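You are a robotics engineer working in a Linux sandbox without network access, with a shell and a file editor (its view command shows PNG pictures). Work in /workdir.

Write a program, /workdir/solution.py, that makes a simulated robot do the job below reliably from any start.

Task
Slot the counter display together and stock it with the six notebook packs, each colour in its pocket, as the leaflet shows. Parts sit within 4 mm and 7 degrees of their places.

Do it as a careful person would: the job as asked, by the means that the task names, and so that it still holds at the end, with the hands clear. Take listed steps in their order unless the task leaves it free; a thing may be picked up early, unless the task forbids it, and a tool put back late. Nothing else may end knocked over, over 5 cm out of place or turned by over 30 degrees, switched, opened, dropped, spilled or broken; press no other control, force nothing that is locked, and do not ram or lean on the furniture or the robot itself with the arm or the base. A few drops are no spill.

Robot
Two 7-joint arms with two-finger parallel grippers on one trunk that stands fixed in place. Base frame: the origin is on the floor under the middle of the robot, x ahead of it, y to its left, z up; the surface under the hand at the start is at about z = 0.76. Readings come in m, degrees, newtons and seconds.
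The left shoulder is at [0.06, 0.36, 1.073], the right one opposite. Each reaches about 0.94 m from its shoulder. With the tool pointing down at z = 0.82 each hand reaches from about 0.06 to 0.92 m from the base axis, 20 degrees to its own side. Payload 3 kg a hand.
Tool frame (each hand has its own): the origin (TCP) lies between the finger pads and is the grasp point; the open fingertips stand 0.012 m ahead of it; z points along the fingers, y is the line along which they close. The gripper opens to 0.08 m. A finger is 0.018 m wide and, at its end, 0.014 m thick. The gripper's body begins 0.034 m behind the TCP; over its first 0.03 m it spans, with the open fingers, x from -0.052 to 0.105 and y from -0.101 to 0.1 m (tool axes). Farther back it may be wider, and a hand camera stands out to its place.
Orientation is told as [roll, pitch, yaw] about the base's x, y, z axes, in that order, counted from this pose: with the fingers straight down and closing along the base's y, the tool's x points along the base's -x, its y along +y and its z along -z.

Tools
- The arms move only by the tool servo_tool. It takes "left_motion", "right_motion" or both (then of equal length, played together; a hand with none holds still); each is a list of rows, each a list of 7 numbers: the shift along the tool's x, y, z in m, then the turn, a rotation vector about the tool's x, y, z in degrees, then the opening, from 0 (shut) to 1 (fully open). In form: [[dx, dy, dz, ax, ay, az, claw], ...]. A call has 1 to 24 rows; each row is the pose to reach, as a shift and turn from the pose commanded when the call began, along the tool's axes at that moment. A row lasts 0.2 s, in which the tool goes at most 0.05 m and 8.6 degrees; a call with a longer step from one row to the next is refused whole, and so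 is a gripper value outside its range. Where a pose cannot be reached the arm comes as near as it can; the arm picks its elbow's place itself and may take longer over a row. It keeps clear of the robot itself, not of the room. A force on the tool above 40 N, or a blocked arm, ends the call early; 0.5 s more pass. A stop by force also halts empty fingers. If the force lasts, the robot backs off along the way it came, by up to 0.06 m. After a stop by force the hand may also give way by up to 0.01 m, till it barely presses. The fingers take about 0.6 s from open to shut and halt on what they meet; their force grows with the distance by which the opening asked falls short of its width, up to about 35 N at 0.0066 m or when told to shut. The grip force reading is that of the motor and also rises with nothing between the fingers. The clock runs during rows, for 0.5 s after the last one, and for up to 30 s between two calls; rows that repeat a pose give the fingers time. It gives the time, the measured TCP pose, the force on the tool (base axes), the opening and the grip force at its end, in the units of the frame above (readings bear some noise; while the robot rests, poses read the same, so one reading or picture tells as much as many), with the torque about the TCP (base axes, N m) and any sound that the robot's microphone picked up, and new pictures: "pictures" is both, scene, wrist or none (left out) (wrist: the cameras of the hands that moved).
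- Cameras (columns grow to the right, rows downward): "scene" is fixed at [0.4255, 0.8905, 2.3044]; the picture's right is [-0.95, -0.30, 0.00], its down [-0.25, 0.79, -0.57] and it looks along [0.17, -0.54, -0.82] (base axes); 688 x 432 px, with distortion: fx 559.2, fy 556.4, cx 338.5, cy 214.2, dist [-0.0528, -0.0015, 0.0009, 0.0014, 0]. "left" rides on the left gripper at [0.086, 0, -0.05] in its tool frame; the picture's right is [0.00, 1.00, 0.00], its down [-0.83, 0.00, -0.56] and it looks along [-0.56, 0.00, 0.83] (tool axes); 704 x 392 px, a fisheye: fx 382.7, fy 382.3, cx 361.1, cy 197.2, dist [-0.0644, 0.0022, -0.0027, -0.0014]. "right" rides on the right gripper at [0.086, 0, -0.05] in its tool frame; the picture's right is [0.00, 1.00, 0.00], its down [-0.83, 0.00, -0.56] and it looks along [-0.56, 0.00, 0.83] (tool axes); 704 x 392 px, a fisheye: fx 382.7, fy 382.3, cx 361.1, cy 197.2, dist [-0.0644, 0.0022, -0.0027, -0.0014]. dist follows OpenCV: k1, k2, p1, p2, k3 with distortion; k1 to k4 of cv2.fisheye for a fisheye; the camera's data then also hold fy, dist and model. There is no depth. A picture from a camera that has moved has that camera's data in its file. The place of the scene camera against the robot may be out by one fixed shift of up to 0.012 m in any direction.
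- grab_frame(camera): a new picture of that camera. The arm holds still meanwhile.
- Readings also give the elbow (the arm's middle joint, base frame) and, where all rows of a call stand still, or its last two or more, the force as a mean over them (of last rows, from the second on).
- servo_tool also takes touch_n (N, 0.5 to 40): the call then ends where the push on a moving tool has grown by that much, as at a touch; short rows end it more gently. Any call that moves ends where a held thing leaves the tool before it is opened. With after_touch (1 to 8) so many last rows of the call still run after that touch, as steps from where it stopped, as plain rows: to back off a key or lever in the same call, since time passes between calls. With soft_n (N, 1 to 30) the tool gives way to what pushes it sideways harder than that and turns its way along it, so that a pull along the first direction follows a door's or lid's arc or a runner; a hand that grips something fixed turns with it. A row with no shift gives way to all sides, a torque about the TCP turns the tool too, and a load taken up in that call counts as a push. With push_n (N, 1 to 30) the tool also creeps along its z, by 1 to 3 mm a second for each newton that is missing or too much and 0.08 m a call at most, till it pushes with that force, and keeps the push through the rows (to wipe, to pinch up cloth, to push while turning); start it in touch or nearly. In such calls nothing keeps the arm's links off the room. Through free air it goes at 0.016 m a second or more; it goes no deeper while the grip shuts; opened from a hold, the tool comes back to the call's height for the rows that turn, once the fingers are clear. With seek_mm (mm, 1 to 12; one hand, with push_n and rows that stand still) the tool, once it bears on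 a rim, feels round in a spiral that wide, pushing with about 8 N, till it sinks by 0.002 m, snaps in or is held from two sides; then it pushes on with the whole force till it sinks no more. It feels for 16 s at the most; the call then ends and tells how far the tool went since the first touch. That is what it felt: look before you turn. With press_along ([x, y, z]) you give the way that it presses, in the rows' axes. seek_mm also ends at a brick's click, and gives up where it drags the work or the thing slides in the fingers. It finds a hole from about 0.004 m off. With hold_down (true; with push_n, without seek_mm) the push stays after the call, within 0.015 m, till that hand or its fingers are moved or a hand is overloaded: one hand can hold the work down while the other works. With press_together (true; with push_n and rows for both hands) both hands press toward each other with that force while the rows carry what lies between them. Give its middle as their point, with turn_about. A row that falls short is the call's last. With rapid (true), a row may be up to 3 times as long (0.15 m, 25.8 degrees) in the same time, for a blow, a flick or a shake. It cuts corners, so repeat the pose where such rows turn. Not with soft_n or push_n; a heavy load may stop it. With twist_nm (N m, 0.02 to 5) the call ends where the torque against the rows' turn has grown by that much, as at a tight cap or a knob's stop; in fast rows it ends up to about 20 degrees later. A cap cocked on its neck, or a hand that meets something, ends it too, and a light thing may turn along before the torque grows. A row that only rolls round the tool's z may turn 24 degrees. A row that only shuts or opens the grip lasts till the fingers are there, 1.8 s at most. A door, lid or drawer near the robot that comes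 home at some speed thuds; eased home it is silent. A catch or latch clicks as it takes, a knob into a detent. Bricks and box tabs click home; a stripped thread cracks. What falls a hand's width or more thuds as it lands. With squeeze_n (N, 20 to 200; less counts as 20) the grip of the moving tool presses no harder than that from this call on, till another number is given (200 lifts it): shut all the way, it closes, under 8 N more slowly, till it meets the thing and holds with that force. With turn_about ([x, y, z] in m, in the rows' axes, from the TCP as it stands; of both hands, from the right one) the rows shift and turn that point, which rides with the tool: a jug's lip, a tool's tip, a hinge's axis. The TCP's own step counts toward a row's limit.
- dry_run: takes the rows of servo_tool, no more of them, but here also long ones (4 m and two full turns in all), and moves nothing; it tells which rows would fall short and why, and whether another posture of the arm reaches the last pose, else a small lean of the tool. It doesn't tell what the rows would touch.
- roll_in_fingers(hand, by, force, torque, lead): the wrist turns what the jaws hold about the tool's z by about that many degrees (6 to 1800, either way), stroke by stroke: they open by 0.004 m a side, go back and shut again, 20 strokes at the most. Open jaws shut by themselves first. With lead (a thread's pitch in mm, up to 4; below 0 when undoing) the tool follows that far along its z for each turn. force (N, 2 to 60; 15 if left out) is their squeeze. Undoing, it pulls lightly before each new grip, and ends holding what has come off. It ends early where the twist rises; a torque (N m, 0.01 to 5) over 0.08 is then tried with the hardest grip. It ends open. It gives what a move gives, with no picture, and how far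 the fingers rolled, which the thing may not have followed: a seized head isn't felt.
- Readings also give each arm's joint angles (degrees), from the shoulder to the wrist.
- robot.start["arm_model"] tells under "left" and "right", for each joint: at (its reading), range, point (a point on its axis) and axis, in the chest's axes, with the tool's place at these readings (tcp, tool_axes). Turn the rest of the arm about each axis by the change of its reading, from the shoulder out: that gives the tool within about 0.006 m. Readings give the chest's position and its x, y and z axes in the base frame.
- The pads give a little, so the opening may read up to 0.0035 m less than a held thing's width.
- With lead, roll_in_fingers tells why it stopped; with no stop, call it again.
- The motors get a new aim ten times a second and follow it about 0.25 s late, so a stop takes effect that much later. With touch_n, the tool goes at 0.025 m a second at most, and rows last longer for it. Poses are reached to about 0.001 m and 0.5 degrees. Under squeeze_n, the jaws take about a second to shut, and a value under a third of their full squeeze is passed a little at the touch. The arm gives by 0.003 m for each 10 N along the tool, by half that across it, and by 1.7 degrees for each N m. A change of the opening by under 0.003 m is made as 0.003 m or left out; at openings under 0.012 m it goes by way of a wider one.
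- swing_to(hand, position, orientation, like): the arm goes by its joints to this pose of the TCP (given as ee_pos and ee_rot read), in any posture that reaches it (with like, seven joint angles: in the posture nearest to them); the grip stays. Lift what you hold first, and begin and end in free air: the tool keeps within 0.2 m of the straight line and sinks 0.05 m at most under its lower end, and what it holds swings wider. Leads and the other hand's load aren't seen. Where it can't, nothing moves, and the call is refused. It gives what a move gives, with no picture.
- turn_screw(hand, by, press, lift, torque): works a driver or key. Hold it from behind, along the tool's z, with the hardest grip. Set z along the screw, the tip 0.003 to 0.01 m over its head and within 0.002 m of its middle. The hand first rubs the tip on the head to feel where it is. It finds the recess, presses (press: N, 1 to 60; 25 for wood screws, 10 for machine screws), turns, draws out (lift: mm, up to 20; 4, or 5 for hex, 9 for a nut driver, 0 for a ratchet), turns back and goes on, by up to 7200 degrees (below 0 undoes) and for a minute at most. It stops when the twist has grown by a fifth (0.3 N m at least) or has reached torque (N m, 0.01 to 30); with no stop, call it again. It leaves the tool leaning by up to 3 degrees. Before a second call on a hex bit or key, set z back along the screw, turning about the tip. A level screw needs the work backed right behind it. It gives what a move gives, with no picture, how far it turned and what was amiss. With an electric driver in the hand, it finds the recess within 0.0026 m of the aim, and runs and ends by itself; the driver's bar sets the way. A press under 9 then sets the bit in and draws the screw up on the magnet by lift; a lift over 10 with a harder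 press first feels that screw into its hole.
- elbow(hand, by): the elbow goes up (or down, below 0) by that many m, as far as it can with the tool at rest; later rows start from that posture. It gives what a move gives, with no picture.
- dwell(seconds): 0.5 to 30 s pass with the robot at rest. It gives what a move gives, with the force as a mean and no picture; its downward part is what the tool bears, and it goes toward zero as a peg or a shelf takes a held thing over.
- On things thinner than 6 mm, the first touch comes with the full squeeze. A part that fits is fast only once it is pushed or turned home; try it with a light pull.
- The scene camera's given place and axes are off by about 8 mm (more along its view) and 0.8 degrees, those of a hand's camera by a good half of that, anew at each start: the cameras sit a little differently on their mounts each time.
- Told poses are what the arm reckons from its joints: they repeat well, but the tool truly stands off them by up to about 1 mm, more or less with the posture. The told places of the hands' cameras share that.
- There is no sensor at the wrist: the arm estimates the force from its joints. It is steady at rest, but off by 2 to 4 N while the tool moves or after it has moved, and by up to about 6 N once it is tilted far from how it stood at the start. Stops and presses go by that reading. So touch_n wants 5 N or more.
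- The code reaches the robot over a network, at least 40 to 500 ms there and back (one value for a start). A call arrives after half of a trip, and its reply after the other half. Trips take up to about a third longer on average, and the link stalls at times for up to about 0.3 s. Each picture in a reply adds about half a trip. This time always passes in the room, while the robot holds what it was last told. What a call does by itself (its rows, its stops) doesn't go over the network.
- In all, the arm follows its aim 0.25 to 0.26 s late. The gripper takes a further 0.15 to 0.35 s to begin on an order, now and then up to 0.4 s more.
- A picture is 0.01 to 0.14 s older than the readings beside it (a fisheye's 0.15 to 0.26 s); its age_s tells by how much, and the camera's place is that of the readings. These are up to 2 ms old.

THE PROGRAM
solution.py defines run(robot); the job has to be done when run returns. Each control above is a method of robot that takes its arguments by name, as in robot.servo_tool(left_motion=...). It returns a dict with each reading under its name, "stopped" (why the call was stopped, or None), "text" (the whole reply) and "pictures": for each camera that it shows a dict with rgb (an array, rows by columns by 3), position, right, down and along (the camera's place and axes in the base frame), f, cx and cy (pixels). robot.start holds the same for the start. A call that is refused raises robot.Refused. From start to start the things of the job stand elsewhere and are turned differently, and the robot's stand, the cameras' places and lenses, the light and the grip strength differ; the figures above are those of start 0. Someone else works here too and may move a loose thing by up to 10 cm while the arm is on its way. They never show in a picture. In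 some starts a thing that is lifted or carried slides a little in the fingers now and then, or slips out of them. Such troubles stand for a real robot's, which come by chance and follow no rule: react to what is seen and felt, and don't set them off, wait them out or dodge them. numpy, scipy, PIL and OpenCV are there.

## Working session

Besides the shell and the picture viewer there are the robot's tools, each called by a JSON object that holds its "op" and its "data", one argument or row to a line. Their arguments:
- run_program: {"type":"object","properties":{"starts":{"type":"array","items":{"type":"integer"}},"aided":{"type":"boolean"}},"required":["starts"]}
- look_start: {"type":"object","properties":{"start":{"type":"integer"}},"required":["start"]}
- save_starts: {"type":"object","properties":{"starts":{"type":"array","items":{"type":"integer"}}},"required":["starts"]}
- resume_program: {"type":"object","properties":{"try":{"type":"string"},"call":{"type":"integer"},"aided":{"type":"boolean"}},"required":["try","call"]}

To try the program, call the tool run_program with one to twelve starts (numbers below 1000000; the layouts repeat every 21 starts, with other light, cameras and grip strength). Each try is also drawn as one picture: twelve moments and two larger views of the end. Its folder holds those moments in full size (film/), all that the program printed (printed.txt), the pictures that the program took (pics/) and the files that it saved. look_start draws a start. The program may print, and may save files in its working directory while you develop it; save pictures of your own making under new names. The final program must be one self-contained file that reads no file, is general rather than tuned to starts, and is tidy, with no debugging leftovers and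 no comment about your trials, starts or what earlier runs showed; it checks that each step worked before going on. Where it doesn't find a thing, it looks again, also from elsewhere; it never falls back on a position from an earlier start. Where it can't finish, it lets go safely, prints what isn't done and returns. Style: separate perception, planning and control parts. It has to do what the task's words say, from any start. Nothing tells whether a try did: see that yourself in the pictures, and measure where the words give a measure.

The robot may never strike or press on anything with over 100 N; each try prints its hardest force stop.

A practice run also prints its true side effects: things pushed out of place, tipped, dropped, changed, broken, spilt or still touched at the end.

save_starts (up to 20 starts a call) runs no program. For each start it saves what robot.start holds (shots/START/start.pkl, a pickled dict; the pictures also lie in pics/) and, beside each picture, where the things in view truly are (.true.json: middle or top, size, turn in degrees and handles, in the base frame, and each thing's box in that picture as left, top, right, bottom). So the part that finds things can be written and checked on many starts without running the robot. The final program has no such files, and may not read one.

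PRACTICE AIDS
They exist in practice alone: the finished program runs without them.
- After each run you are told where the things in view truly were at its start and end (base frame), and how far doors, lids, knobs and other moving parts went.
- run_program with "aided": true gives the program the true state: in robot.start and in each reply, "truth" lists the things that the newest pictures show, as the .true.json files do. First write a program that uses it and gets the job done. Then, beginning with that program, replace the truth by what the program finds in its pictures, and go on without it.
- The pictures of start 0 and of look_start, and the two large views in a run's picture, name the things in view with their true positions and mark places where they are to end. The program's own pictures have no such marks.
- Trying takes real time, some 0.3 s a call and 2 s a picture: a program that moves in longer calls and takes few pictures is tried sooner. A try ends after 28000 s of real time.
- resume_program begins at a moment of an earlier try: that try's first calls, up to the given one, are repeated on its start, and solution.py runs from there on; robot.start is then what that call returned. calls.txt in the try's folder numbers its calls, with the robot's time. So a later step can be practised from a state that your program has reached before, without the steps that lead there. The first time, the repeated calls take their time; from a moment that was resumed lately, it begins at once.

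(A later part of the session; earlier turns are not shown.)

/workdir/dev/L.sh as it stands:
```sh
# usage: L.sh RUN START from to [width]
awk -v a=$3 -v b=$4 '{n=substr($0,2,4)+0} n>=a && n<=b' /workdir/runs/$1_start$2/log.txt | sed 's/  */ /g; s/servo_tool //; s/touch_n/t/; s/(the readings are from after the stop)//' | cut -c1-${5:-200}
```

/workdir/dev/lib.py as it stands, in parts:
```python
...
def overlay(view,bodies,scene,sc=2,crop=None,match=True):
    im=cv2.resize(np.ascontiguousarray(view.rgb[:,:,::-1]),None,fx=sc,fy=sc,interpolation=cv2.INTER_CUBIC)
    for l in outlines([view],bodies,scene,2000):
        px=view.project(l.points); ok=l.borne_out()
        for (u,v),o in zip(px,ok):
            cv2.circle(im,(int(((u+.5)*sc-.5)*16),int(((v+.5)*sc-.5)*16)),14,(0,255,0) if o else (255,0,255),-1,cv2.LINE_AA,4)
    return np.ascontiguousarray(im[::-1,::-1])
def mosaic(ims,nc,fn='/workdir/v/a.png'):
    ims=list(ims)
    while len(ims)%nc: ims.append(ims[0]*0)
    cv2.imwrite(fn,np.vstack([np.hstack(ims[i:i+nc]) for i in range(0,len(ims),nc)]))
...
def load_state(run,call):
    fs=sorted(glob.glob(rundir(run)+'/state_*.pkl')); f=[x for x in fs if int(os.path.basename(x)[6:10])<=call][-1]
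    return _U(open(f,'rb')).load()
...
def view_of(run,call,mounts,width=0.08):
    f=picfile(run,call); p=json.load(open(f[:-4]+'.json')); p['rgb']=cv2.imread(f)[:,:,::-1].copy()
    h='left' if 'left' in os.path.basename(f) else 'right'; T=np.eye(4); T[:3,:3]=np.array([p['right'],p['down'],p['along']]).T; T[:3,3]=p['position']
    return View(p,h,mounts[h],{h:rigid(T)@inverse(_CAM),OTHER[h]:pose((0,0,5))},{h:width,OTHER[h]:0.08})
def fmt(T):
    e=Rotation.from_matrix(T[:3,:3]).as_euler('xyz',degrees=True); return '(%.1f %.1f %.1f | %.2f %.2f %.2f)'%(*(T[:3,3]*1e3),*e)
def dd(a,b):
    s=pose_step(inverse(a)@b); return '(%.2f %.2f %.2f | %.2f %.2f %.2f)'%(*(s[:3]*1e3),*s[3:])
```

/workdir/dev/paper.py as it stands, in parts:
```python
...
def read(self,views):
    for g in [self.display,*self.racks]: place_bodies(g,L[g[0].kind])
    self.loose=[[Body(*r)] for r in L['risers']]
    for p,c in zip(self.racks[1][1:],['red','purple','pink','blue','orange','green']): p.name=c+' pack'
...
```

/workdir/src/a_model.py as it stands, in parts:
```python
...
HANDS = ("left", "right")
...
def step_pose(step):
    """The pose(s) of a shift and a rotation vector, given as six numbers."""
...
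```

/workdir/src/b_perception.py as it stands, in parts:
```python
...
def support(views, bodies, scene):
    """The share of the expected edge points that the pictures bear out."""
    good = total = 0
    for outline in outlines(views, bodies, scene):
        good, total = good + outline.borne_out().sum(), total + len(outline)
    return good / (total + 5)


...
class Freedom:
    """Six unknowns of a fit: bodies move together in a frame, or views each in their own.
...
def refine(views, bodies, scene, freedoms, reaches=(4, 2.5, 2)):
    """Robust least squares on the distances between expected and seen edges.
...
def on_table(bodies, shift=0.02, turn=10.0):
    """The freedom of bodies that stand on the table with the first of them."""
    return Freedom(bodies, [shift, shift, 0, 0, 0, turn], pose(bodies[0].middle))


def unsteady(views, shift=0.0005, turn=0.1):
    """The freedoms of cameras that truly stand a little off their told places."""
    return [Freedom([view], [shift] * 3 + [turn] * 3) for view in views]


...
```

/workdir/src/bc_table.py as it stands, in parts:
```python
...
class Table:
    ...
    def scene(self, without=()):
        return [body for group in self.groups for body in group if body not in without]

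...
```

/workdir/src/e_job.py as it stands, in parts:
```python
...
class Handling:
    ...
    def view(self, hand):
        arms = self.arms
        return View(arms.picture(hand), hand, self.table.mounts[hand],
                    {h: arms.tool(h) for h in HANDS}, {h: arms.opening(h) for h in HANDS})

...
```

```bash
cd /workdir && bash dev/L.sh 027 33 0 30 260; ls runs/027_start33/*.jpg | head -20; for s in 15 16 18 19 20 22 28 33; do grep mounts runs/027_start$s/log.txt | cut -c1-200; echo; done
```

```text
[ 0 0.0] ===== survey
[ 14 23.5] mounts (1.41 -4.49 -6.37 | -0.02 0.44 -0.14) (1.20 -4.96 1.50 | 0.18 -0.10 0.04) plinth (788.8 37.3 760.0 | 0.00 0.00 -100.71)
[ 14 23.5] mounts (-0.06 -2.87 -7.31 | 0.28 0.56 -0.32) (1.31 -6.25 0.28 | 0.15 -0.08 -0.09) plinth (786.4 37.8 760.0 | 0.00 0.00 -100.54)
[ 14 23.5] read -> None 
 plinth (786.4 37.8 760.0 | 0.00 0.00 -100.54) sup 0.75 
 board rack (767.2 375.6 760.0 | 0.00 0.00 -86.36) sup 0.50 
 pack rack (739.9 -295.7 760.0 | 0.00 -0.00 -91.54) sup 0.61 
 post stand (965.4 -254.2 760.0 | -0.00 -0.00 -62.99) sup 0.72 
 tall riser (541.4 -83.1 760.0 | -0.00 0.00 99.86) sup 0.41 
 tall riser (572.4 -281.4 760.0 | -0.00 -0.00 -7.72) sup 0.69 
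 low riser (543.9 189.3 760.0 | -0.00 0.00 74.77) sup 0.51 
 low riser (553.0 51.7 760.0 | 0.00 -0.00 166.30) sup 0.71 ['red pack', 'purple pack', 'pink pack', 'blue pack', 'orange pack', 'green pack']
[ 14 23.5] ===== bring_plinth
[ 16 59.4] confirm tall riser True (-4.35 -3.53 0.00 | -0.00 -0.00 -1.24) sup 0.85
[ 19 66.1] . {'t': 8} r [ 0.5451 -0.0868 0.7922] F[-1.4, 1.9, -1.6] w0.041
[ 21 68.8] close_on tall riser right (0.0 0.0 32.0 | 0.00 0.00 0.00) tool (545.6 -86.8 792.0 | -0.00 -0.00 98.62) True w 0.0294
[ 21 68.8] lift tall riser right
[ 22 70.6] put_down tall riser (415.0 -210.7 760.0 | 0.00 0.00 0.00)
[ 24 78.9] . {'t': 8.0} STOP row 16 (right hand): touch r [ 0.4155 -0.211 0.7923] F[-0.4, 0.5, -0.7] w0.0294
[ 24 78.9] lower 37.0 left 2.3
[ 28 87.8] confirm low riser False (0.00 0.00 -0.00 | 0.00 -0.00 -0.00) sup 0.04
[ 28 87.8] SLIP/LOST low riser (543.9 189.3 760.0 | 0.00 0.00 74.77)
runs/027_start33/o0028_001_NOconfirm_low_riser.jpg
runs/027_start33/o0043_002_lost_low_riser.jpg
runs/027_start33/o0049_003_lost_low_riser.jpg
runs/027_start33/o0051_004_NOconfirm_low_riser.jpg
runs/027_start33/o0066_005_lost_low_riser.jpg
runs/027_start33/o0070_006_NOconfirm_low_riser.jpg
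runs/027_start33/o0086_007_lost_low_riser.jpg
runs/027_start33/o0092_008_lost_low_riser.jpg
runs/027_start33/o0094_009_NOconfirm_low_riser.jpg
runs/027_start33/o0108_010_lost_low_riser.jpg
runs/027_start33/o0111_011_NOconfirm_low_riser.jpg
runs/027_start33/o0125_012_lost_low_riser.jpg
runs/027_start33/o0142_013_NOconfirm_low_riser.jpg
runs/027_start33/o0155_014_lost_low_riser.jpg
runs/027_start33/o0348_015_NOconfirm_board_rack.jpg
runs/027_start33/o0352_016_again_board_rack.jpg
runs/027_start33/o0355_017_again_board_rack.jpg
runs/027_start33/o1146_018_part_header.jpg
runs/027_start33/o1160_019_NOconfirm_plinth.jpg
runs/027_start33/o1160_020_lost_header.jpg
[  14   17.9] mounts (-1.65 -1.43 -4.58 | 0.30 0.74 0.24) (2.75 -2.40 -12.84 | 0.09 -0.02 0.06) plinth (738.7 -63.2 760.0 | 0.00 -0.00 -88.40)
[  14   17.9] mounts (-1.21 -1.61 -5.69 | 0.42 0.75 0.24) (2.67 -2.87 -13.94 | 0.14 -0.01 0.05) plinth (737.3 -63.0 760.0 | 0.00 -0.00 -88.38)
[  94  217.1] mounts (-3.76 -0.58 -3.37 | 0.09 0.62 0.39) (1.93 -2.86 -12.15 | -0.20 -0.00 0.21) plinth (537.5 -85.1 760.0 | 0.00 0.00 -93.22)

[  14   20.7] mounts (1.73 1.93 6.24 | 0.40 -0.22 0.30) (-3.12 -0.42 8.19 | 0.24 0.46 0.10) plinth (770.2 -141.4 760.0 | -0.00 0.00 -95.73)
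[  14   20.7] mounts (2.22 -0.68 6.72 | -0.02 -0.21 0.28) (-1.96 -0.20 9.53 | 0.21 0.35 0.15) plinth (771.6 -141.3 760.0 | -0.00 0.00 -95.81)
[  99  226.2] mounts (3.42 -2.28 10.16 | 0.09 -0.30 0.06) (-0.32 -1.91 10.71 | 0.08 0.19 -0.01) plinth (535.8 -75.9 760.0 | -0.00 -0.00 -91.10)

[  14   21.2] mounts (0.86 1.23 -11.43 | 0.07 0.11 -0.10) (-1.74 -2.26 -2.30 | -0.04 -0.04 0.12) plinth (804.8 67.0 760.0 | 0.00 0.00 -91.36)
[  14   21.2] mounts (1.24 0.77 -12.53 | 0.15 0.09 -0.12) (-2.07 -2.36 -3.40 | 0.04 -0.02 0.10) plinth (803.5 67.2 760.0 | 0.00 0.00 -91.34)
[  84  204.3] mounts (-0.50 1.43 -8.85 | -0.07 0.13 -0.15) (-0.76 -2.68 0.66 | -0.29 -0.04 0.12) plinth (534.2 30.8 760.0 | 0.00 0.00 -89.91)

[  14   17.5] mounts (2.15 0.39 6.12 | 0.11 0.38 0.03) (0.61 0.52 -6.15 | 0.11 0.09 0.28) plinth (777.2 -107.2 760.0 | -0.00 0.00 -88.81)
[  14   17.5] mounts (2.64 -1.17 8.02 | 0.22 0.22 -0.22) (0.54 1.11 -6.46 | 0.18 0.10 0.20) plinth (776.6 -107.2 760.0 | -0.00 -0.00 -88.67)
[ 107  249.9] mounts (2.14 -0.49 9.76 | 0.09 0.35 -0.17) (0.93 -0.02 -4.89 | -0.17 0.08 0.23) plinth (540.8 -99.2 760.0 | -0.00 -0.00 -87.98)

[  14   19.9] mounts (0.94 0.71 -0.08 | 0.31 0.19 -0.45) (3.29 3.46 -6.51 | 0.08 0.04 -0.01) plinth (776.3 -4.7 760.0 | -0.00 0.00 172.79)
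[  14   19.9] mounts (2.02 1.03 -0.07 | 0.42 0.12 -0.51) (3.48 4.17 -6.90 | 0.16 0.05 -0.05) plinth (775.9 -4.3 760.0 | -0.00 0.00 172.83)
[ 133  289.2] mounts (-0.54 0.35 0.77 | 0.15 0.23 -0.41) (3.20 2.55 -5.44 | 0.09 0.16 0.11) plinth (530.4 -41.4 760.0 | -0.00 0.00 -95.89)

[  14   20.0] mounts (1.43 4.94 -2.77 | -0.07 0.12 -0.19) (3.65 7.08 1.92 | -0.04 -0.07 0.18) plinth (771.1 -83.3 760.0 | -0.00 -0.00 -87.80)
[  14   20.0] mounts (2.12 6.73 -2.36 | -0.00 0.12 -0.19) (4.50 8.98 2.50 | 0.04 -0.10 0.18) plinth (772.5 -82.8 760.0 | -0.00 -0.00 -87.80)
[ 145  302.5] mounts (1.05 4.91 -1.76 | 0.11 0.30 -0.27) (4.15 6.44 2.39 | -0.29 0.09 0.14) plinth (538.1 -64.4 760.0 | -0.00 -0.00 -90.20)

[  14   17.1] mounts (-2.36 -5.48 -0.38 | -0.37 -0.22 0.17) (1.96 -1.07 -2.51 | 0.18 0.24 0.05) plinth (756.4 -48.0 760.0 | -0.00 -0.00 -77.81)
[  14   17.1] mounts (-2.47 -6.59 -2.12 | -0.26 -0.23 0.12) (1.85 -1.66 -4.20 | 0.28 0.22 -0.01) plinth (754.1 -48.2 760.0 | -0.00 -0.00 -77.75)
[ 131  270.9] mounts (-1.43 -4.37 -0.58 | -0.55 -0.29 0.09) (2.99 -0.78 -0.27 | -0.11 0.33 0.09) plinth (535.1 -65.1 760.0 | 0.00 -0.00 -93.55)

[  14   23.5] mounts (1.41 -4.49 -6.37 | -0.02 0.44 -0.14) (1.20 -4.96 1.50 | 0.18 -0.10 0.04) plinth (788.8 37.3 760.0 | 0.00 0.00 -100.71)
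[  14   23.5] mounts (-0.06 -2.87 -7.31 | 0.28 0.56 -0.32) (1.31 -6.25 0.28 | 0.15 -0.08 -0.09) plinth (786.4 37.8 760.0 | 0.00 0.00 -100.54)
[ 221  537.6] mounts (1.93 -2.83 -10.48 | -0.32 0.03 -0.15) (-0.36 -5.04 3.15 | -0.02 0.16 -0.09) plinth (534.7 23.7 760.0 | -0.00 -0.00 -91.48)
```

```bash
cd /workdir && python - <<'EOF'
import cv2,numpy as np
d='runs/027_start33/'
a=[cv2.imread(d+f) for f in ('o0028_001_NOconfirm_low_riser.jpg','o0051_004_NOconfirm_low_riser.jpg')]
cv2.imwrite('v/a.png',np.vstack(a))
EOF
```

```text
(no output)
```

View /workdir/v/a.png

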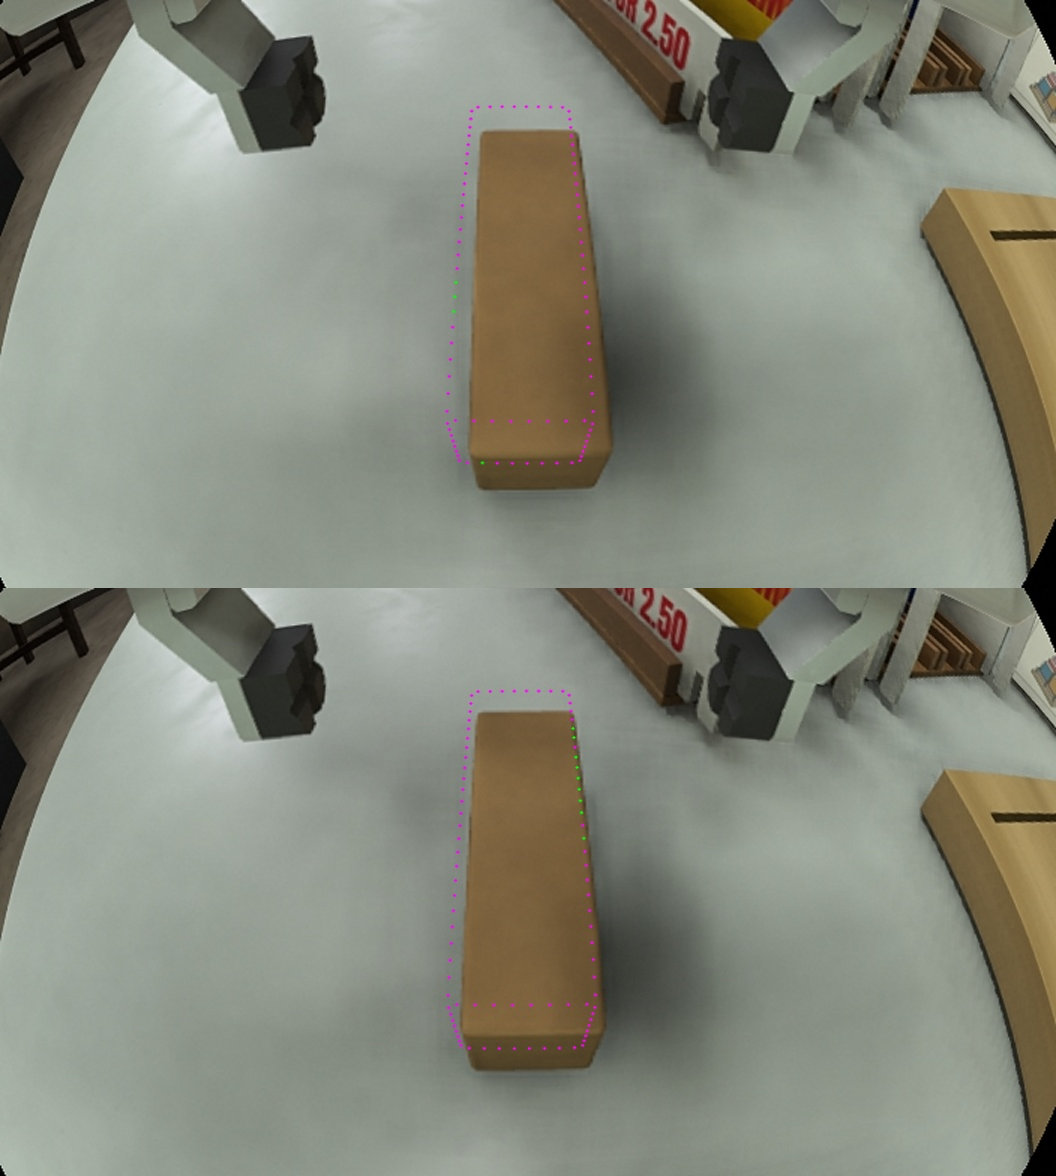

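```bash
cd /workdir && bash dev/L.sh 027 33 575 625 200; echo; bash dev/L.sh 027 33 955 1115 190
```

```text
[ 578 1196.5] . {'t': 8.0} l [0.5263 0.0836 0.9161] F[1.8, 0.1, -1.8] w0.029
[ 578 1196.5] lower 11.0 left 0.4
[ 580 1200.3] . {'t': 8} l [0.5286 0.0836 0.9064] F[1.2, 0.4, -1.0] w0.029
[ 580 1200.3] lower 9.7 left -0.2
[ 580 1200.3] inserted, height 90.8 drop 91.0
[ 586 1206.4] confirm plinth True (-4.21 -0.11 0.19 | 0.07 -0.05 -0.02) sup 0.68
[ 586 1206.4] part low riser True (0.45 0.16 -0.18 | 0.12 -0.02 -0.52) sup 0.79
[ 586 1206.4] ===== fit low riser
[ 588 1210.8] confirm low riser True (11.56 -1.42 -0.00 | 0.00 0.00 -0.14) sup 0.86
[ 591 1217.7] confirm low riser True (-11.88 2.53 -0.00 | 0.00 0.00 -0.01) sup 0.81
[ 594 1225.7] confirm low riser True (12.21 -2.67 -0.00 | -0.00 -0.00 -0.05) sup 0.82
[ 597 1232.9] confirm low riser True (-12.39 2.74 0.00 | 0.00 0.00 0.06) sup 0.83
[ 600 1240.7] confirm low riser True (11.90 -2.77 0.00 | -0.00 -0.00 0.04) sup 0.89
[ 603 1248.0] confirm low riser True (-11.62 2.58 -0.00 | 0.00 0.00 -0.25) sup 0.75
[ 603 1248.0] Trouble: the low riser could not be gripped
[ 603 1248.0] RECOVER
[ 606 1252.7] ===== fit low riser
[ 608 1261.4] unwind left [107.9, 35.2, -144.2, 147.9, 22.3, 63.8, -52.1] -> [13.7, -38.9, -43.0, 147.3, -27.8, 66.2, -10.1] 4.7s
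[ 610 1266.0] confirm low riser True (11.65 -2.51 -0.00 | -0.00 -0.00 0.22) sup 0.81
[ 613 1273.1] confirm low riser True (-12.11 2.61 0.00 | 0.00 0.00 -0.17) sup 0.80
[ 616 1281.1] confirm low riser True (12.68 -2.89 -0.00 | -0.00 -0.00 0.28) sup 0.84
[ 619 1288.3] confirm low riser True (-12.35 2.82 -0.00 | 0.00 0.00 -0.30) sup 0.76
[ 622 1296.4] confirm low riser True (12.15 -2.58 0.00 | -0.00 -0.00 0.26) sup 0.82
[ 625 1303.5] confirm low riser True (-12.12 3.01 -0.00 | 0.00 0.00 -0.30) sup 0.77
[ 625 1303.5] Trouble: the low riser could not be gripped
[ 625 1303.5] RECOVER

[ 955 1897.7] held True moved (-0.11 -0.46 -0.08 | -0.11 -0.08 0.03) disp (0.20 0.22 -0.14 | 0.07 -0.02 -0.11) rel (55.3 26.6 165.6 | -0.06 -0.34 -0.03) sup 0.81 0.72
[ 960 1907.4] . {'t': 8.0} r [ 0.5613 -0.0258 1.0358] F[0.1, 0.0, -1.8] w0.0296
[ 960 1907.4] lower 11.0 left 0.3
[ 962 1913.7] . {'t': 8} r [ 0.5626 -0.0256 0.9761] F[0.5, 0.1, -2.3] w0.0296
[ 962 1913.7] lower 58.8 left -0.2
[ 962 1913.7] inserted, height 8.8 drop 9.0
[ 968 1920.4] part purple pack True (1.39 0.05 -0.16 | -0.03 -0.21 -0.51) sup 0.71
[ 968 1920.4] ===== fit post
[ 968 1920.4] slide post stand (-13.91 -37.50 -0.00 | 0.00 0.00 -20.00)
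[ 968 1920.4] Trouble: there is no room for the low riser
[ 968 1920.4] RECOVER
[ 970 1954.0] ===== fit post
[ 972 1957.5] confirm post stand True (1.01 2.19 0.00 | 0.00 0.00 -2.65) sup 0.80
[ 972 1957.5] part post True (1.46 0.23 0.00 | 0.04 -0.00 -0.05) sup 0.88
[ 975 1964.2] . {'t': 8} r [ 0.9458 -0.2197 0.9906] F[-0.2, 0.7, -0.2] w0.0251
[ 980 1970.2] close_on post right (-7.0 0.0 225.5 | 0.00 -36.00 0.00) tool (946.2 -219.9 991.5 | 0.05 -36.00 24.28) True w 0.0136
[ 980 1970.2] lift post right
[ 986 1984.0] confirm plinth True (1.25 1.00 0.00 | -0.00 0.00 -0.26) sup 0.68
[ 986 1984.0] held True moved (-5.93 1.48 -0.10 | 0.21 1.47 0.02) disp (0.11 0.17 -0.04 | 0.02 -0.05 0.01) rel (-57.1 68.4 72.3 | 0.09 1.49 90.51) sup 0.66 0.79
[ 988 1989.8] . {'t': 8} r [0.6054 0.0802 1.0185] F[0.3, 0.6, 1.1] w0.0136
[ 990 1989.8] confirm plinth True (-2.41 -0.27 0.04 | -0.02 0.05 -0.39) sup 0.64
[ 990 1989.8] held True moved (2.10 0.80 0.19 | 0.15 -1.24 0.04) disp (0.26 -0.35 0.03 | -0.06 0.00 -0.14) rel (-54.6 76.0 33.2 | 0.04 -1.23 90.45) sup 0.18 0.66
[ 996 1996.2] confirm plinth True (1.58 0.24 -0.03 | 0.06 -0.00 0.11) sup 0.65
[ 996 1996.2] held True moved (1.16 0.80 0.08 | 0.24 -0.82 0.07) disp (-0.11 -0.34 0.03 | -0.07 0.00 -0.08) rel (-56.9 75.8 33.0 | 0.27 -0.96 89.99) sup 0.31 0.78
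[1002 2002.5] confirm plinth True (-2.49 2.78 -0.03 | 0.07 -0.00 0.72) sup 0.60
[1002 2002.5] held True moved (1.96 1.94 0.03 | 0.37 -0.39 0.13) disp (-0.16 0.12 -0.03 | 0.06 -0.03 -0.20) rel (-54.0 74.0 33.3 | 0.26 -0.12 89.62) sup 0.08 0.81
[1005 2008.9] . {'t': 8} STOP row 8 (right hand): touch r [0.6128 0.0825 1.0129] F[-1.3, 0.8, 0.1] w0.0136
[1005 2008.9] lower 28.5 left 22.9
[1006 2014.1] . {'push_n': 7, 'press_along': [0.573576436351046, 0.01715502605981028, 0.8189723907090651]} r [0.6123 0.0829 1.0128] F[-0.9, 0.8, 6.9] w0.0136
[1009 2015.9] confirm plinth True (2.62 -2.66 0.03 | -0.06 0.03 -0.08) sup 0.68
[1009 2015.9] held True moved (-3.51 -1.43 -0.01 | 0.01 0.87 -0.03) disp (0.46 -0.35 0.24 | -0.05 -0.15 -0.10) rel (-56.6 73.0 69.0 | 0.07 0.94 89.84) sup 0.43 0.85
[1011 2022.7] . {'t': 8.0} STOP row 12 (right hand): touch r [0.6094 0.0592 1.0128] F[-0.9, 1.2, 1.1] w0.0136
[1011 2022.7] lower 62.1 left 21.3
[1014 2026.0] . {'t': 8} r [0.61 0.0813 1.0199] F[0.1, 0.2, 2.6] w0.0136
[1016 2026.0] confirm plinth True (-1.70 1.24 -0.23 | 0.05 0.15 0.08) sup 0.61
[1016 2026.0] held True moved (2.04 -0.04 0.04 | 0.01 -0.73 0.11) disp (0.29 -0.59 0.09 | 0.01 -0.03 -0.39) rel (-54.3 76.0 33.2 | -0.12 -0.73 90.61) sup 0.40 0.87
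[1022 2032.1] confirm plinth True (1.02 -0.51 -0.10 | -0.01 0.03 -0.03) sup 0.65
[1022 2032.1] held True moved (0.38 -0.24 0.01 | -0.05 -0.17 0.05) disp (-0.20 -0.06 -0.02 | 0.02 0.00 -0.17) rel (-55.9 74.5 33.0 | 0.04 -0.39 90.33) sup 0.33 0.84
[1027 2041.0] . {'t': 8} STOP row 8 (right hand): touch r [0.6113 0.0794 1.0125] F[-0.5, 1.1, 1.1] w0.0136
[1027 2041.0] lower 27.9 left 21.3
[1028 2046.2] . {'push_n': 7, 'press_along': [0.572145873445516, 0.011451108396437896, 0.8200719307571503]} r [0.6113 0.0792 1.0124] F[-2.4, 0.9, 6.6] w0.0136
[1031 2048.1] confirm plinth True (-0.50 0.91 0.02 | -0.02 -0.00 0.77) sup 0.65
[1031 2048.1] held True moved (-2.28 -1.44 0.00 | -0.33 0.55 0.04) disp (0.41 -0.89 0.54 | -0.05 -0.11 -0.14) rel (-51.3 72.5 69.0 | -0.18 0.60 89.13) sup 0.41 0.86
[1033 2054.7] . {'t': 8.0} STOP row 12 (right hand): touch r [0.6106 0.0597 1.0127] F[0.5, 1.4, 0.7] w0.0136
[1033 2054.7] lower 62.2 left 19.6
[1036 2058.2] . {'t': 8} r [0.6104 0.082 1.0194] F[-1.3, 1.4, 0.6] w0.0136
[1038 2058.2] confirm plinth True (-0.07 1.20 -0.54 | 0.05 0.11 -0.00) sup 0.64
[1038 2058.2] held True moved (0.86 0.91 0.00 | 0.24 -0.02 -0.07) disp (0.23 -0.94 0.13 | 0.01 -0.00 -0.49) rel (-57.8 74.3 33.0 | 0.37 -0.07 90.55) sup 0.38 0.77
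[1044 2064.3] held True moved (0.84 0.90 0.01 | 0.20 -0.34 0.08) disp (0.17 -0.72 0.08 | 0.03 0.03 -0.34) rel (-56.5 75.7 32.7 | 0.13 -0.09 90.23) sup 0.38 0.85
[1050 2070.4] confirm plinth True (-0.93 2.46 -0.08 | -0.03 -0.03 0.84) sup 0.61
[1050 2070.4] held True moved (1.38 1.31 0.01 | 0.31 -0.22 0.09) disp (-0.15 -0.32 0.04 | 0.07 -0.02 -0.40) rel (-54.8 75.2 32.3 | 0.49 -0.27 89.88) sup 0.15 0.86
[1055 2079.4] . {'t': 8} STOP row 9 (right hand): touch r [0.6124 0.0821 1.0125] F[-0.3, 1.3, 0.9] w0.0136
[1055 2079.4] lower 28.7 left 21.6
[1056 2084.6] . {'push_n': 7, 'press_along': [0.5750052520432787, 0.02427142921529514, 0.8177896171060701]} r [0.6115 0.0821 1.0122] F[-0.6, 0.8, 5.8] w0.0136
[1059 2086.4] confirm plinth True (1.90 -1.27 -0.04 | -0.07 0.02 0.26) sup 0.68
[1059 2086.4] held True moved (-1.51 -1.58 0.01 | -0.44 0.37 -0.02) disp (0.25 -0.20 0.05 | -0.03 -0.09 -0.07) rel (-55.9 75.1 70.8 | -0.21 0.20 89.44) sup 0.46 0.86
[1061 2093.2] . {'t': 8.0} STOP row 13 (right hand): touch r [0.6106 0.058 1.0125] F[-0.1, 1.9, 0.0] w0.0136
[1061 2093.2] lower 64.0 left 20.3
[1064 2096.5] . {'t': 8} r [0.6106 0.0807 1.0194] F[0.3, 1.0, 0.7] w0.0136
[1066 2096.5] confirm plinth True (-2.50 1.53 -0.05 | 0.03 0.09 0.14) sup 0.62
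[1066 2096.5] held True moved (0.13 0.63 0.00 | 0.22 0.02 0.08) disp (0.06 -0.68 0.14 | 0.04 -0.02 -0.29) rel (-53.3 72.7 32.7 | 0.02 0.29 90.33) sup 0.38 0.85
[1072 2102.7] confirm plinth True (2.04 -0.78 -0.14 | -0.04 0.02 -0.19) sup 0.68
[1072 2102.7] held True moved (0.17 -0.26 0.01 | -0.07 -0.29 0.05) disp (-0.97 -0.53 0.05 | 0.02 0.05 -0.23) rel (-56.9 75.4 33.0 | -0.04 -0.03 90.86) sup 0.33 0.81
[1075 2105.3] confirm plinth True (-2.03 2.79 -0.06 | -0.02 -0.05 0.80) sup 0.61
[1075 2105.3] held True moved (0.96 0.63 -0.00 | 0.34 0.04 0.15) disp (-0.18 0.05 -0.01 | 0.06 -0.06 -0.30) rel (-53.0 73.2 33.2 | 0.42 0.05 90.02) sup 0.38 0.82
[1080 2114.4] . {'t': 8} STOP row 9 (right hand): touch r [0.613 0.0829 1.0125] F[-0.3, 1.0, 0.8] w0.0136
[1080 2114.4] lower 28.7 left 21.5
[1081 2119.7] . {'push_n': 7, 'press_along': [0.5750052520432787, 0.019989179651671005, 0.8179054913738497]} r [0.6122 0.0837 1.0126] F[-1.7, 0.9, 7.5] w0.0136
[1082 2121.4] Trouble: the post does not go in
[1082 2121.4] RECOVER
[1084 2124.9] ===== fit post
[1088 2127.7] confirm plinth True (2.72 -2.62 0.01 | -0.06 0.06 0.18) sup 0.67
[1088 2127.7] held True moved (-3.06 -0.75 0.02 | -0.32 0.49 -0.02) disp (0.20 -0.47 0.15 | -0.10 -0.07 -0.05) rel (-55.7 74.1 73.4 | -0.55 0.49 90.11) sup 0.44 0.85
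[1090 2132.8] . {'t': 8} r [0.6114 0.0812 1.0203] F[-1.7, 1.8, 0.8] w0.0136
[1092 2132.8] confirm plinth True (-1.88 2.45 -0.14 | 0.10 0.07 0.26) sup 0.66
[1092 2132.8] held True moved (1.79 1.01 0.01 | 0.25 -0.27 0.14) disp (0.18 -0.30 0.08 | 0.03 0.01 -0.10) rel (-53.8 73.9 33.6 | 0.11 0.04 90.13) sup 0.38 0.87
[1098 2139.0] held True moved (1.21 0.62 0.00 | 0.20 -0.12 0.13) disp (-0.10 0.20 -0.05 | 0.06 -0.03 -0.20) rel (-55.2 74.6 33.8 | 0.27 -0.05 90.34) sup 0.43 0.87
[1103 2149.6] . {'t': 8} STOP row 17 (right hand): touch r [0.6115 0.0828 0.9945] F[0.1, 0.2, 2.9] w0.0136
[1103 2149.6] lower 29.8 left 3.5
[1103 2149.6] inserted, height -0.0 drop 0.0
[1108 2154.9] confirm plinth True (1.86 -3.12 0.06 | -0.06 0.03 -0.43) sup 0.68
[1108 2154.9] part post True (-1.02 -2.13 1.31 | 0.22 0.21 -0.19) sup 0.77
[1108 2154.9] ===== fit post
[1108 2154.9] Trouble: the post cannot be gripped where it is
[1108 2154.9] RECOVER
[1112 2161.5] ===== fit post
[1112 2161.5] Trouble: the post cannot be gripped where it is
[1112 2161.5] RECOVER
[1115 2165.5] ===== fit post
[1115 2165.5] Trouble: the post cannot be gripped where it is
[1115 2165.5] RECOVER
[1115 2165.5] ===== fit post
[1115 2165.5] Trouble: the post cannot be gripped where it is
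[1115 2165.5] GAVE UP on post the post cannot be gripped where it is
```

```bash
cd /workdir && bash dev/L.sh 027 33 175 226 200; grep -n grab_frame runs/027_start33/calls.txt | awk '{print $1,$2,$3,$4,$5}' | awk -F'[: ]' '$2>190 && $2<226'; ls runs/027_start33/*.pkl | head -5
```

```text
[ 175 441.6] confirm plinth True (-1.17 -7.02 0.00 | -0.00 0.00 0.23) sup 0.97
[ 175 441.6] dragged to (789.0 42.2 760.0 | -0.00 0.00 -99.99)
[ 175 441.6] drag plinth left 20 (707.6 38.4 798.0 | 0.00 0.00 -90.00) (448.6 26.2 798.0 | 0.00 0.00 -90.00)
[ 180 449.1] . {'t': 6} STOP row 10 (left hand): touch l [0.7082 0.0379 0.7984] F[0.8, -0.1, -0.2] w0.0
[ 180 449.1] lower 12.0 left 6.4
[ 181 454.2] . {'push_n': 15} l [0.4539 0.0239 0.7982] F[9.0, 2.1, 16.7] w0.0
[ 183 455.8] confirm plinth True (-3.15 5.44 0.00 | 0.00 0.00 1.44) sup 0.98
[ 183 455.8] dragged to (540.8 30.0 760.0 | -0.00 0.00 -98.59)
[ 183 455.8] turn
[ 189 466.5] confirm plinth True (9.52 -2.33 0.00 | 0.00 -0.00 -0.35) sup 0.59
[ 189 466.5] turned to (537.1 20.9 760.0 | 0.00 -0.00 -98.95)
[ 189 466.5] turn
[ 195 483.3] . {'t': 10} l [0.5608 0.1701 0.7866] F[2.3, 0.5, -0.7] w0.0 r [ 0.5145 -0.1281 0.7865] F[0.1, 0.8, -0.2] w0.0
[ 196 486.0] . {'push_n': 12, 'press_together': True} l [0.5596 0.1644 0.7866] F[3.6, 13.6, 0.9] w0.0 r [ 0.5159 -0.1203 0.7856] F[-1.6, -9.3, 2.6] w0.0
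[ 197 487.7] . {'push_n': 12, 'press_together': True} l [0.5348 0.1677 0.7853] F[3.0, 13.8, -1.9] w0.0 r [ 0.5367 -0.1208 0.7846] F[-0.6, -12.7, -3.6] w0.0
[ 201 490.5] confirm plinth True (3.14 0.17 0.00 | 0.00 -0.00 -1.63) sup 0.55
[ 201 490.5] turned to (535.1 20.5 760.0 | 0.00 -0.00 -91.63)
[ 201 490.5] ===== calibrate
[ 221 537.6] confirm plinth True (-1.65 -1.61 0.00 | -0.00 -0.00 0.19) sup 0.60
[ 221 537.6] mounts (1.93 -2.83 -10.48 | -0.32 0.03 -0.15) (-0.36 -5.04 3.15 | -0.02 0.16 -0.09) plinth (534.7 23.7 760.0 | -0.00 -0.00 -91.48)
[ 221 537.6] ===== fit panel
[ 224 552.9] unwind right [-139.8, 64.9, 120.3, 144.1, -51.5, 85.6, 9.5] -> [8.2, -36.3, -38.3, 147.8, -24.0, 64.3, -13.4] 6.2s
[ 226 557.7] confirm board rack True (12.66 -2.03 -0.00 | -0.00 0.00 -0.46) sup 0.82
193:193 479.8 s grab_frame 
194:194 480.2 s grab_frame 
200:200 490.7 s grab_frame 
201:201 491.1 s grab_frame 
205:205 501.6 s grab_frame 
207:207 505.6 s grab_frame 
209:209 509.3 s grab_frame 
211:211 513.5 s grab_frame 
215:215 526.1 s grab_frame 
217:217 530.0 s grab_frame 
219:219 533.7 s grab_frame 
221:221 537.9 s grab_frame 
runs/027_start33/state_0000_survey.pkl
runs/027_start33/state_0014_bring_plinth.pkl
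runs/027_start33/state_0043_lost.pkl
runs/027_start33/state_0049_lost.pkl
runs/027_start33/state_0066_lost.pkl
```

```bash
cd /workdir && cat > /tmp/c1.py <<'EOF'
exec(open('/workdir/dev/lib.py').read())
job=load_state('027_start33',221); t=job.table
calls=[205,207,209,211,215,217,219,221]
views=[view_of('027_start33',c,t.mounts) for c in calls]
print([ '%.2f'%support([v],t.display,t.scene()) for v in views])
mosaic([overlay(v,t.display,t.scene(),1) for v in views],2)
for k in range(3):
    mounts = {hand: Freedom([view for view in views if view.hand == hand], [0.003, 0.003, 0.008] + [0.4] * 3) for hand in HANDS}
    for v in views: v.pose=v.told@t.mounts[v.hand]
    refine(views,t.display,t.scene(),[*mounts.values(),on_table(t.display),*unsteady(views)],(14,10,6,4,2.5,2))
    for h,f in mounts.items(): t.mounts[h]=t.mounts[h]@step_pose(f.moved)
    print([dd(np.eye(4),t.mounts[h]) for h in HANDS],fmt(t.display[0].pose),[ '%.2f'%support([v],t.display,t.scene()) for v in views])
EOF
python /tmp/c1.py
```

```text
['0.15', '0.13', '0.13', '0.33', '0.72', '0.70', '0.77', '0.93']
['(0.15 2.39 -6.70 | -0.43 0.09 -0.13)', '(-1.15 -4.85 3.26 | -0.02 0.19 -0.13)'] (536.0 23.6 760.0 | -0.00 -0.00 -91.42) ['0.98', '0.98', '0.98', '0.99', '0.98', '0.96', '0.96', '0.97']
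['(-0.01 2.47 -6.72 | -0.42 0.12 -0.18)', '(-1.30 -4.86 3.25 | -0.02 0.22 -0.18)'] (536.0 23.6 760.0 | -0.00 -0.00 -91.36) ['0.98', '0.98', '0.98', '0.99', '0.98', '0.96', '0.95', '0.97']
['(-0.13 2.47 -6.71 | -0.43 0.16 -0.23)', '(-1.43 -4.86 3.25 | -0.02 0.26 -0.23)'] (536.0 23.6 760.0 | -0.00 -0.00 -91.30) ['0.98', '0.98', '0.98', '0.99', '0.98', '0.96', '0.96', '0.97']
```

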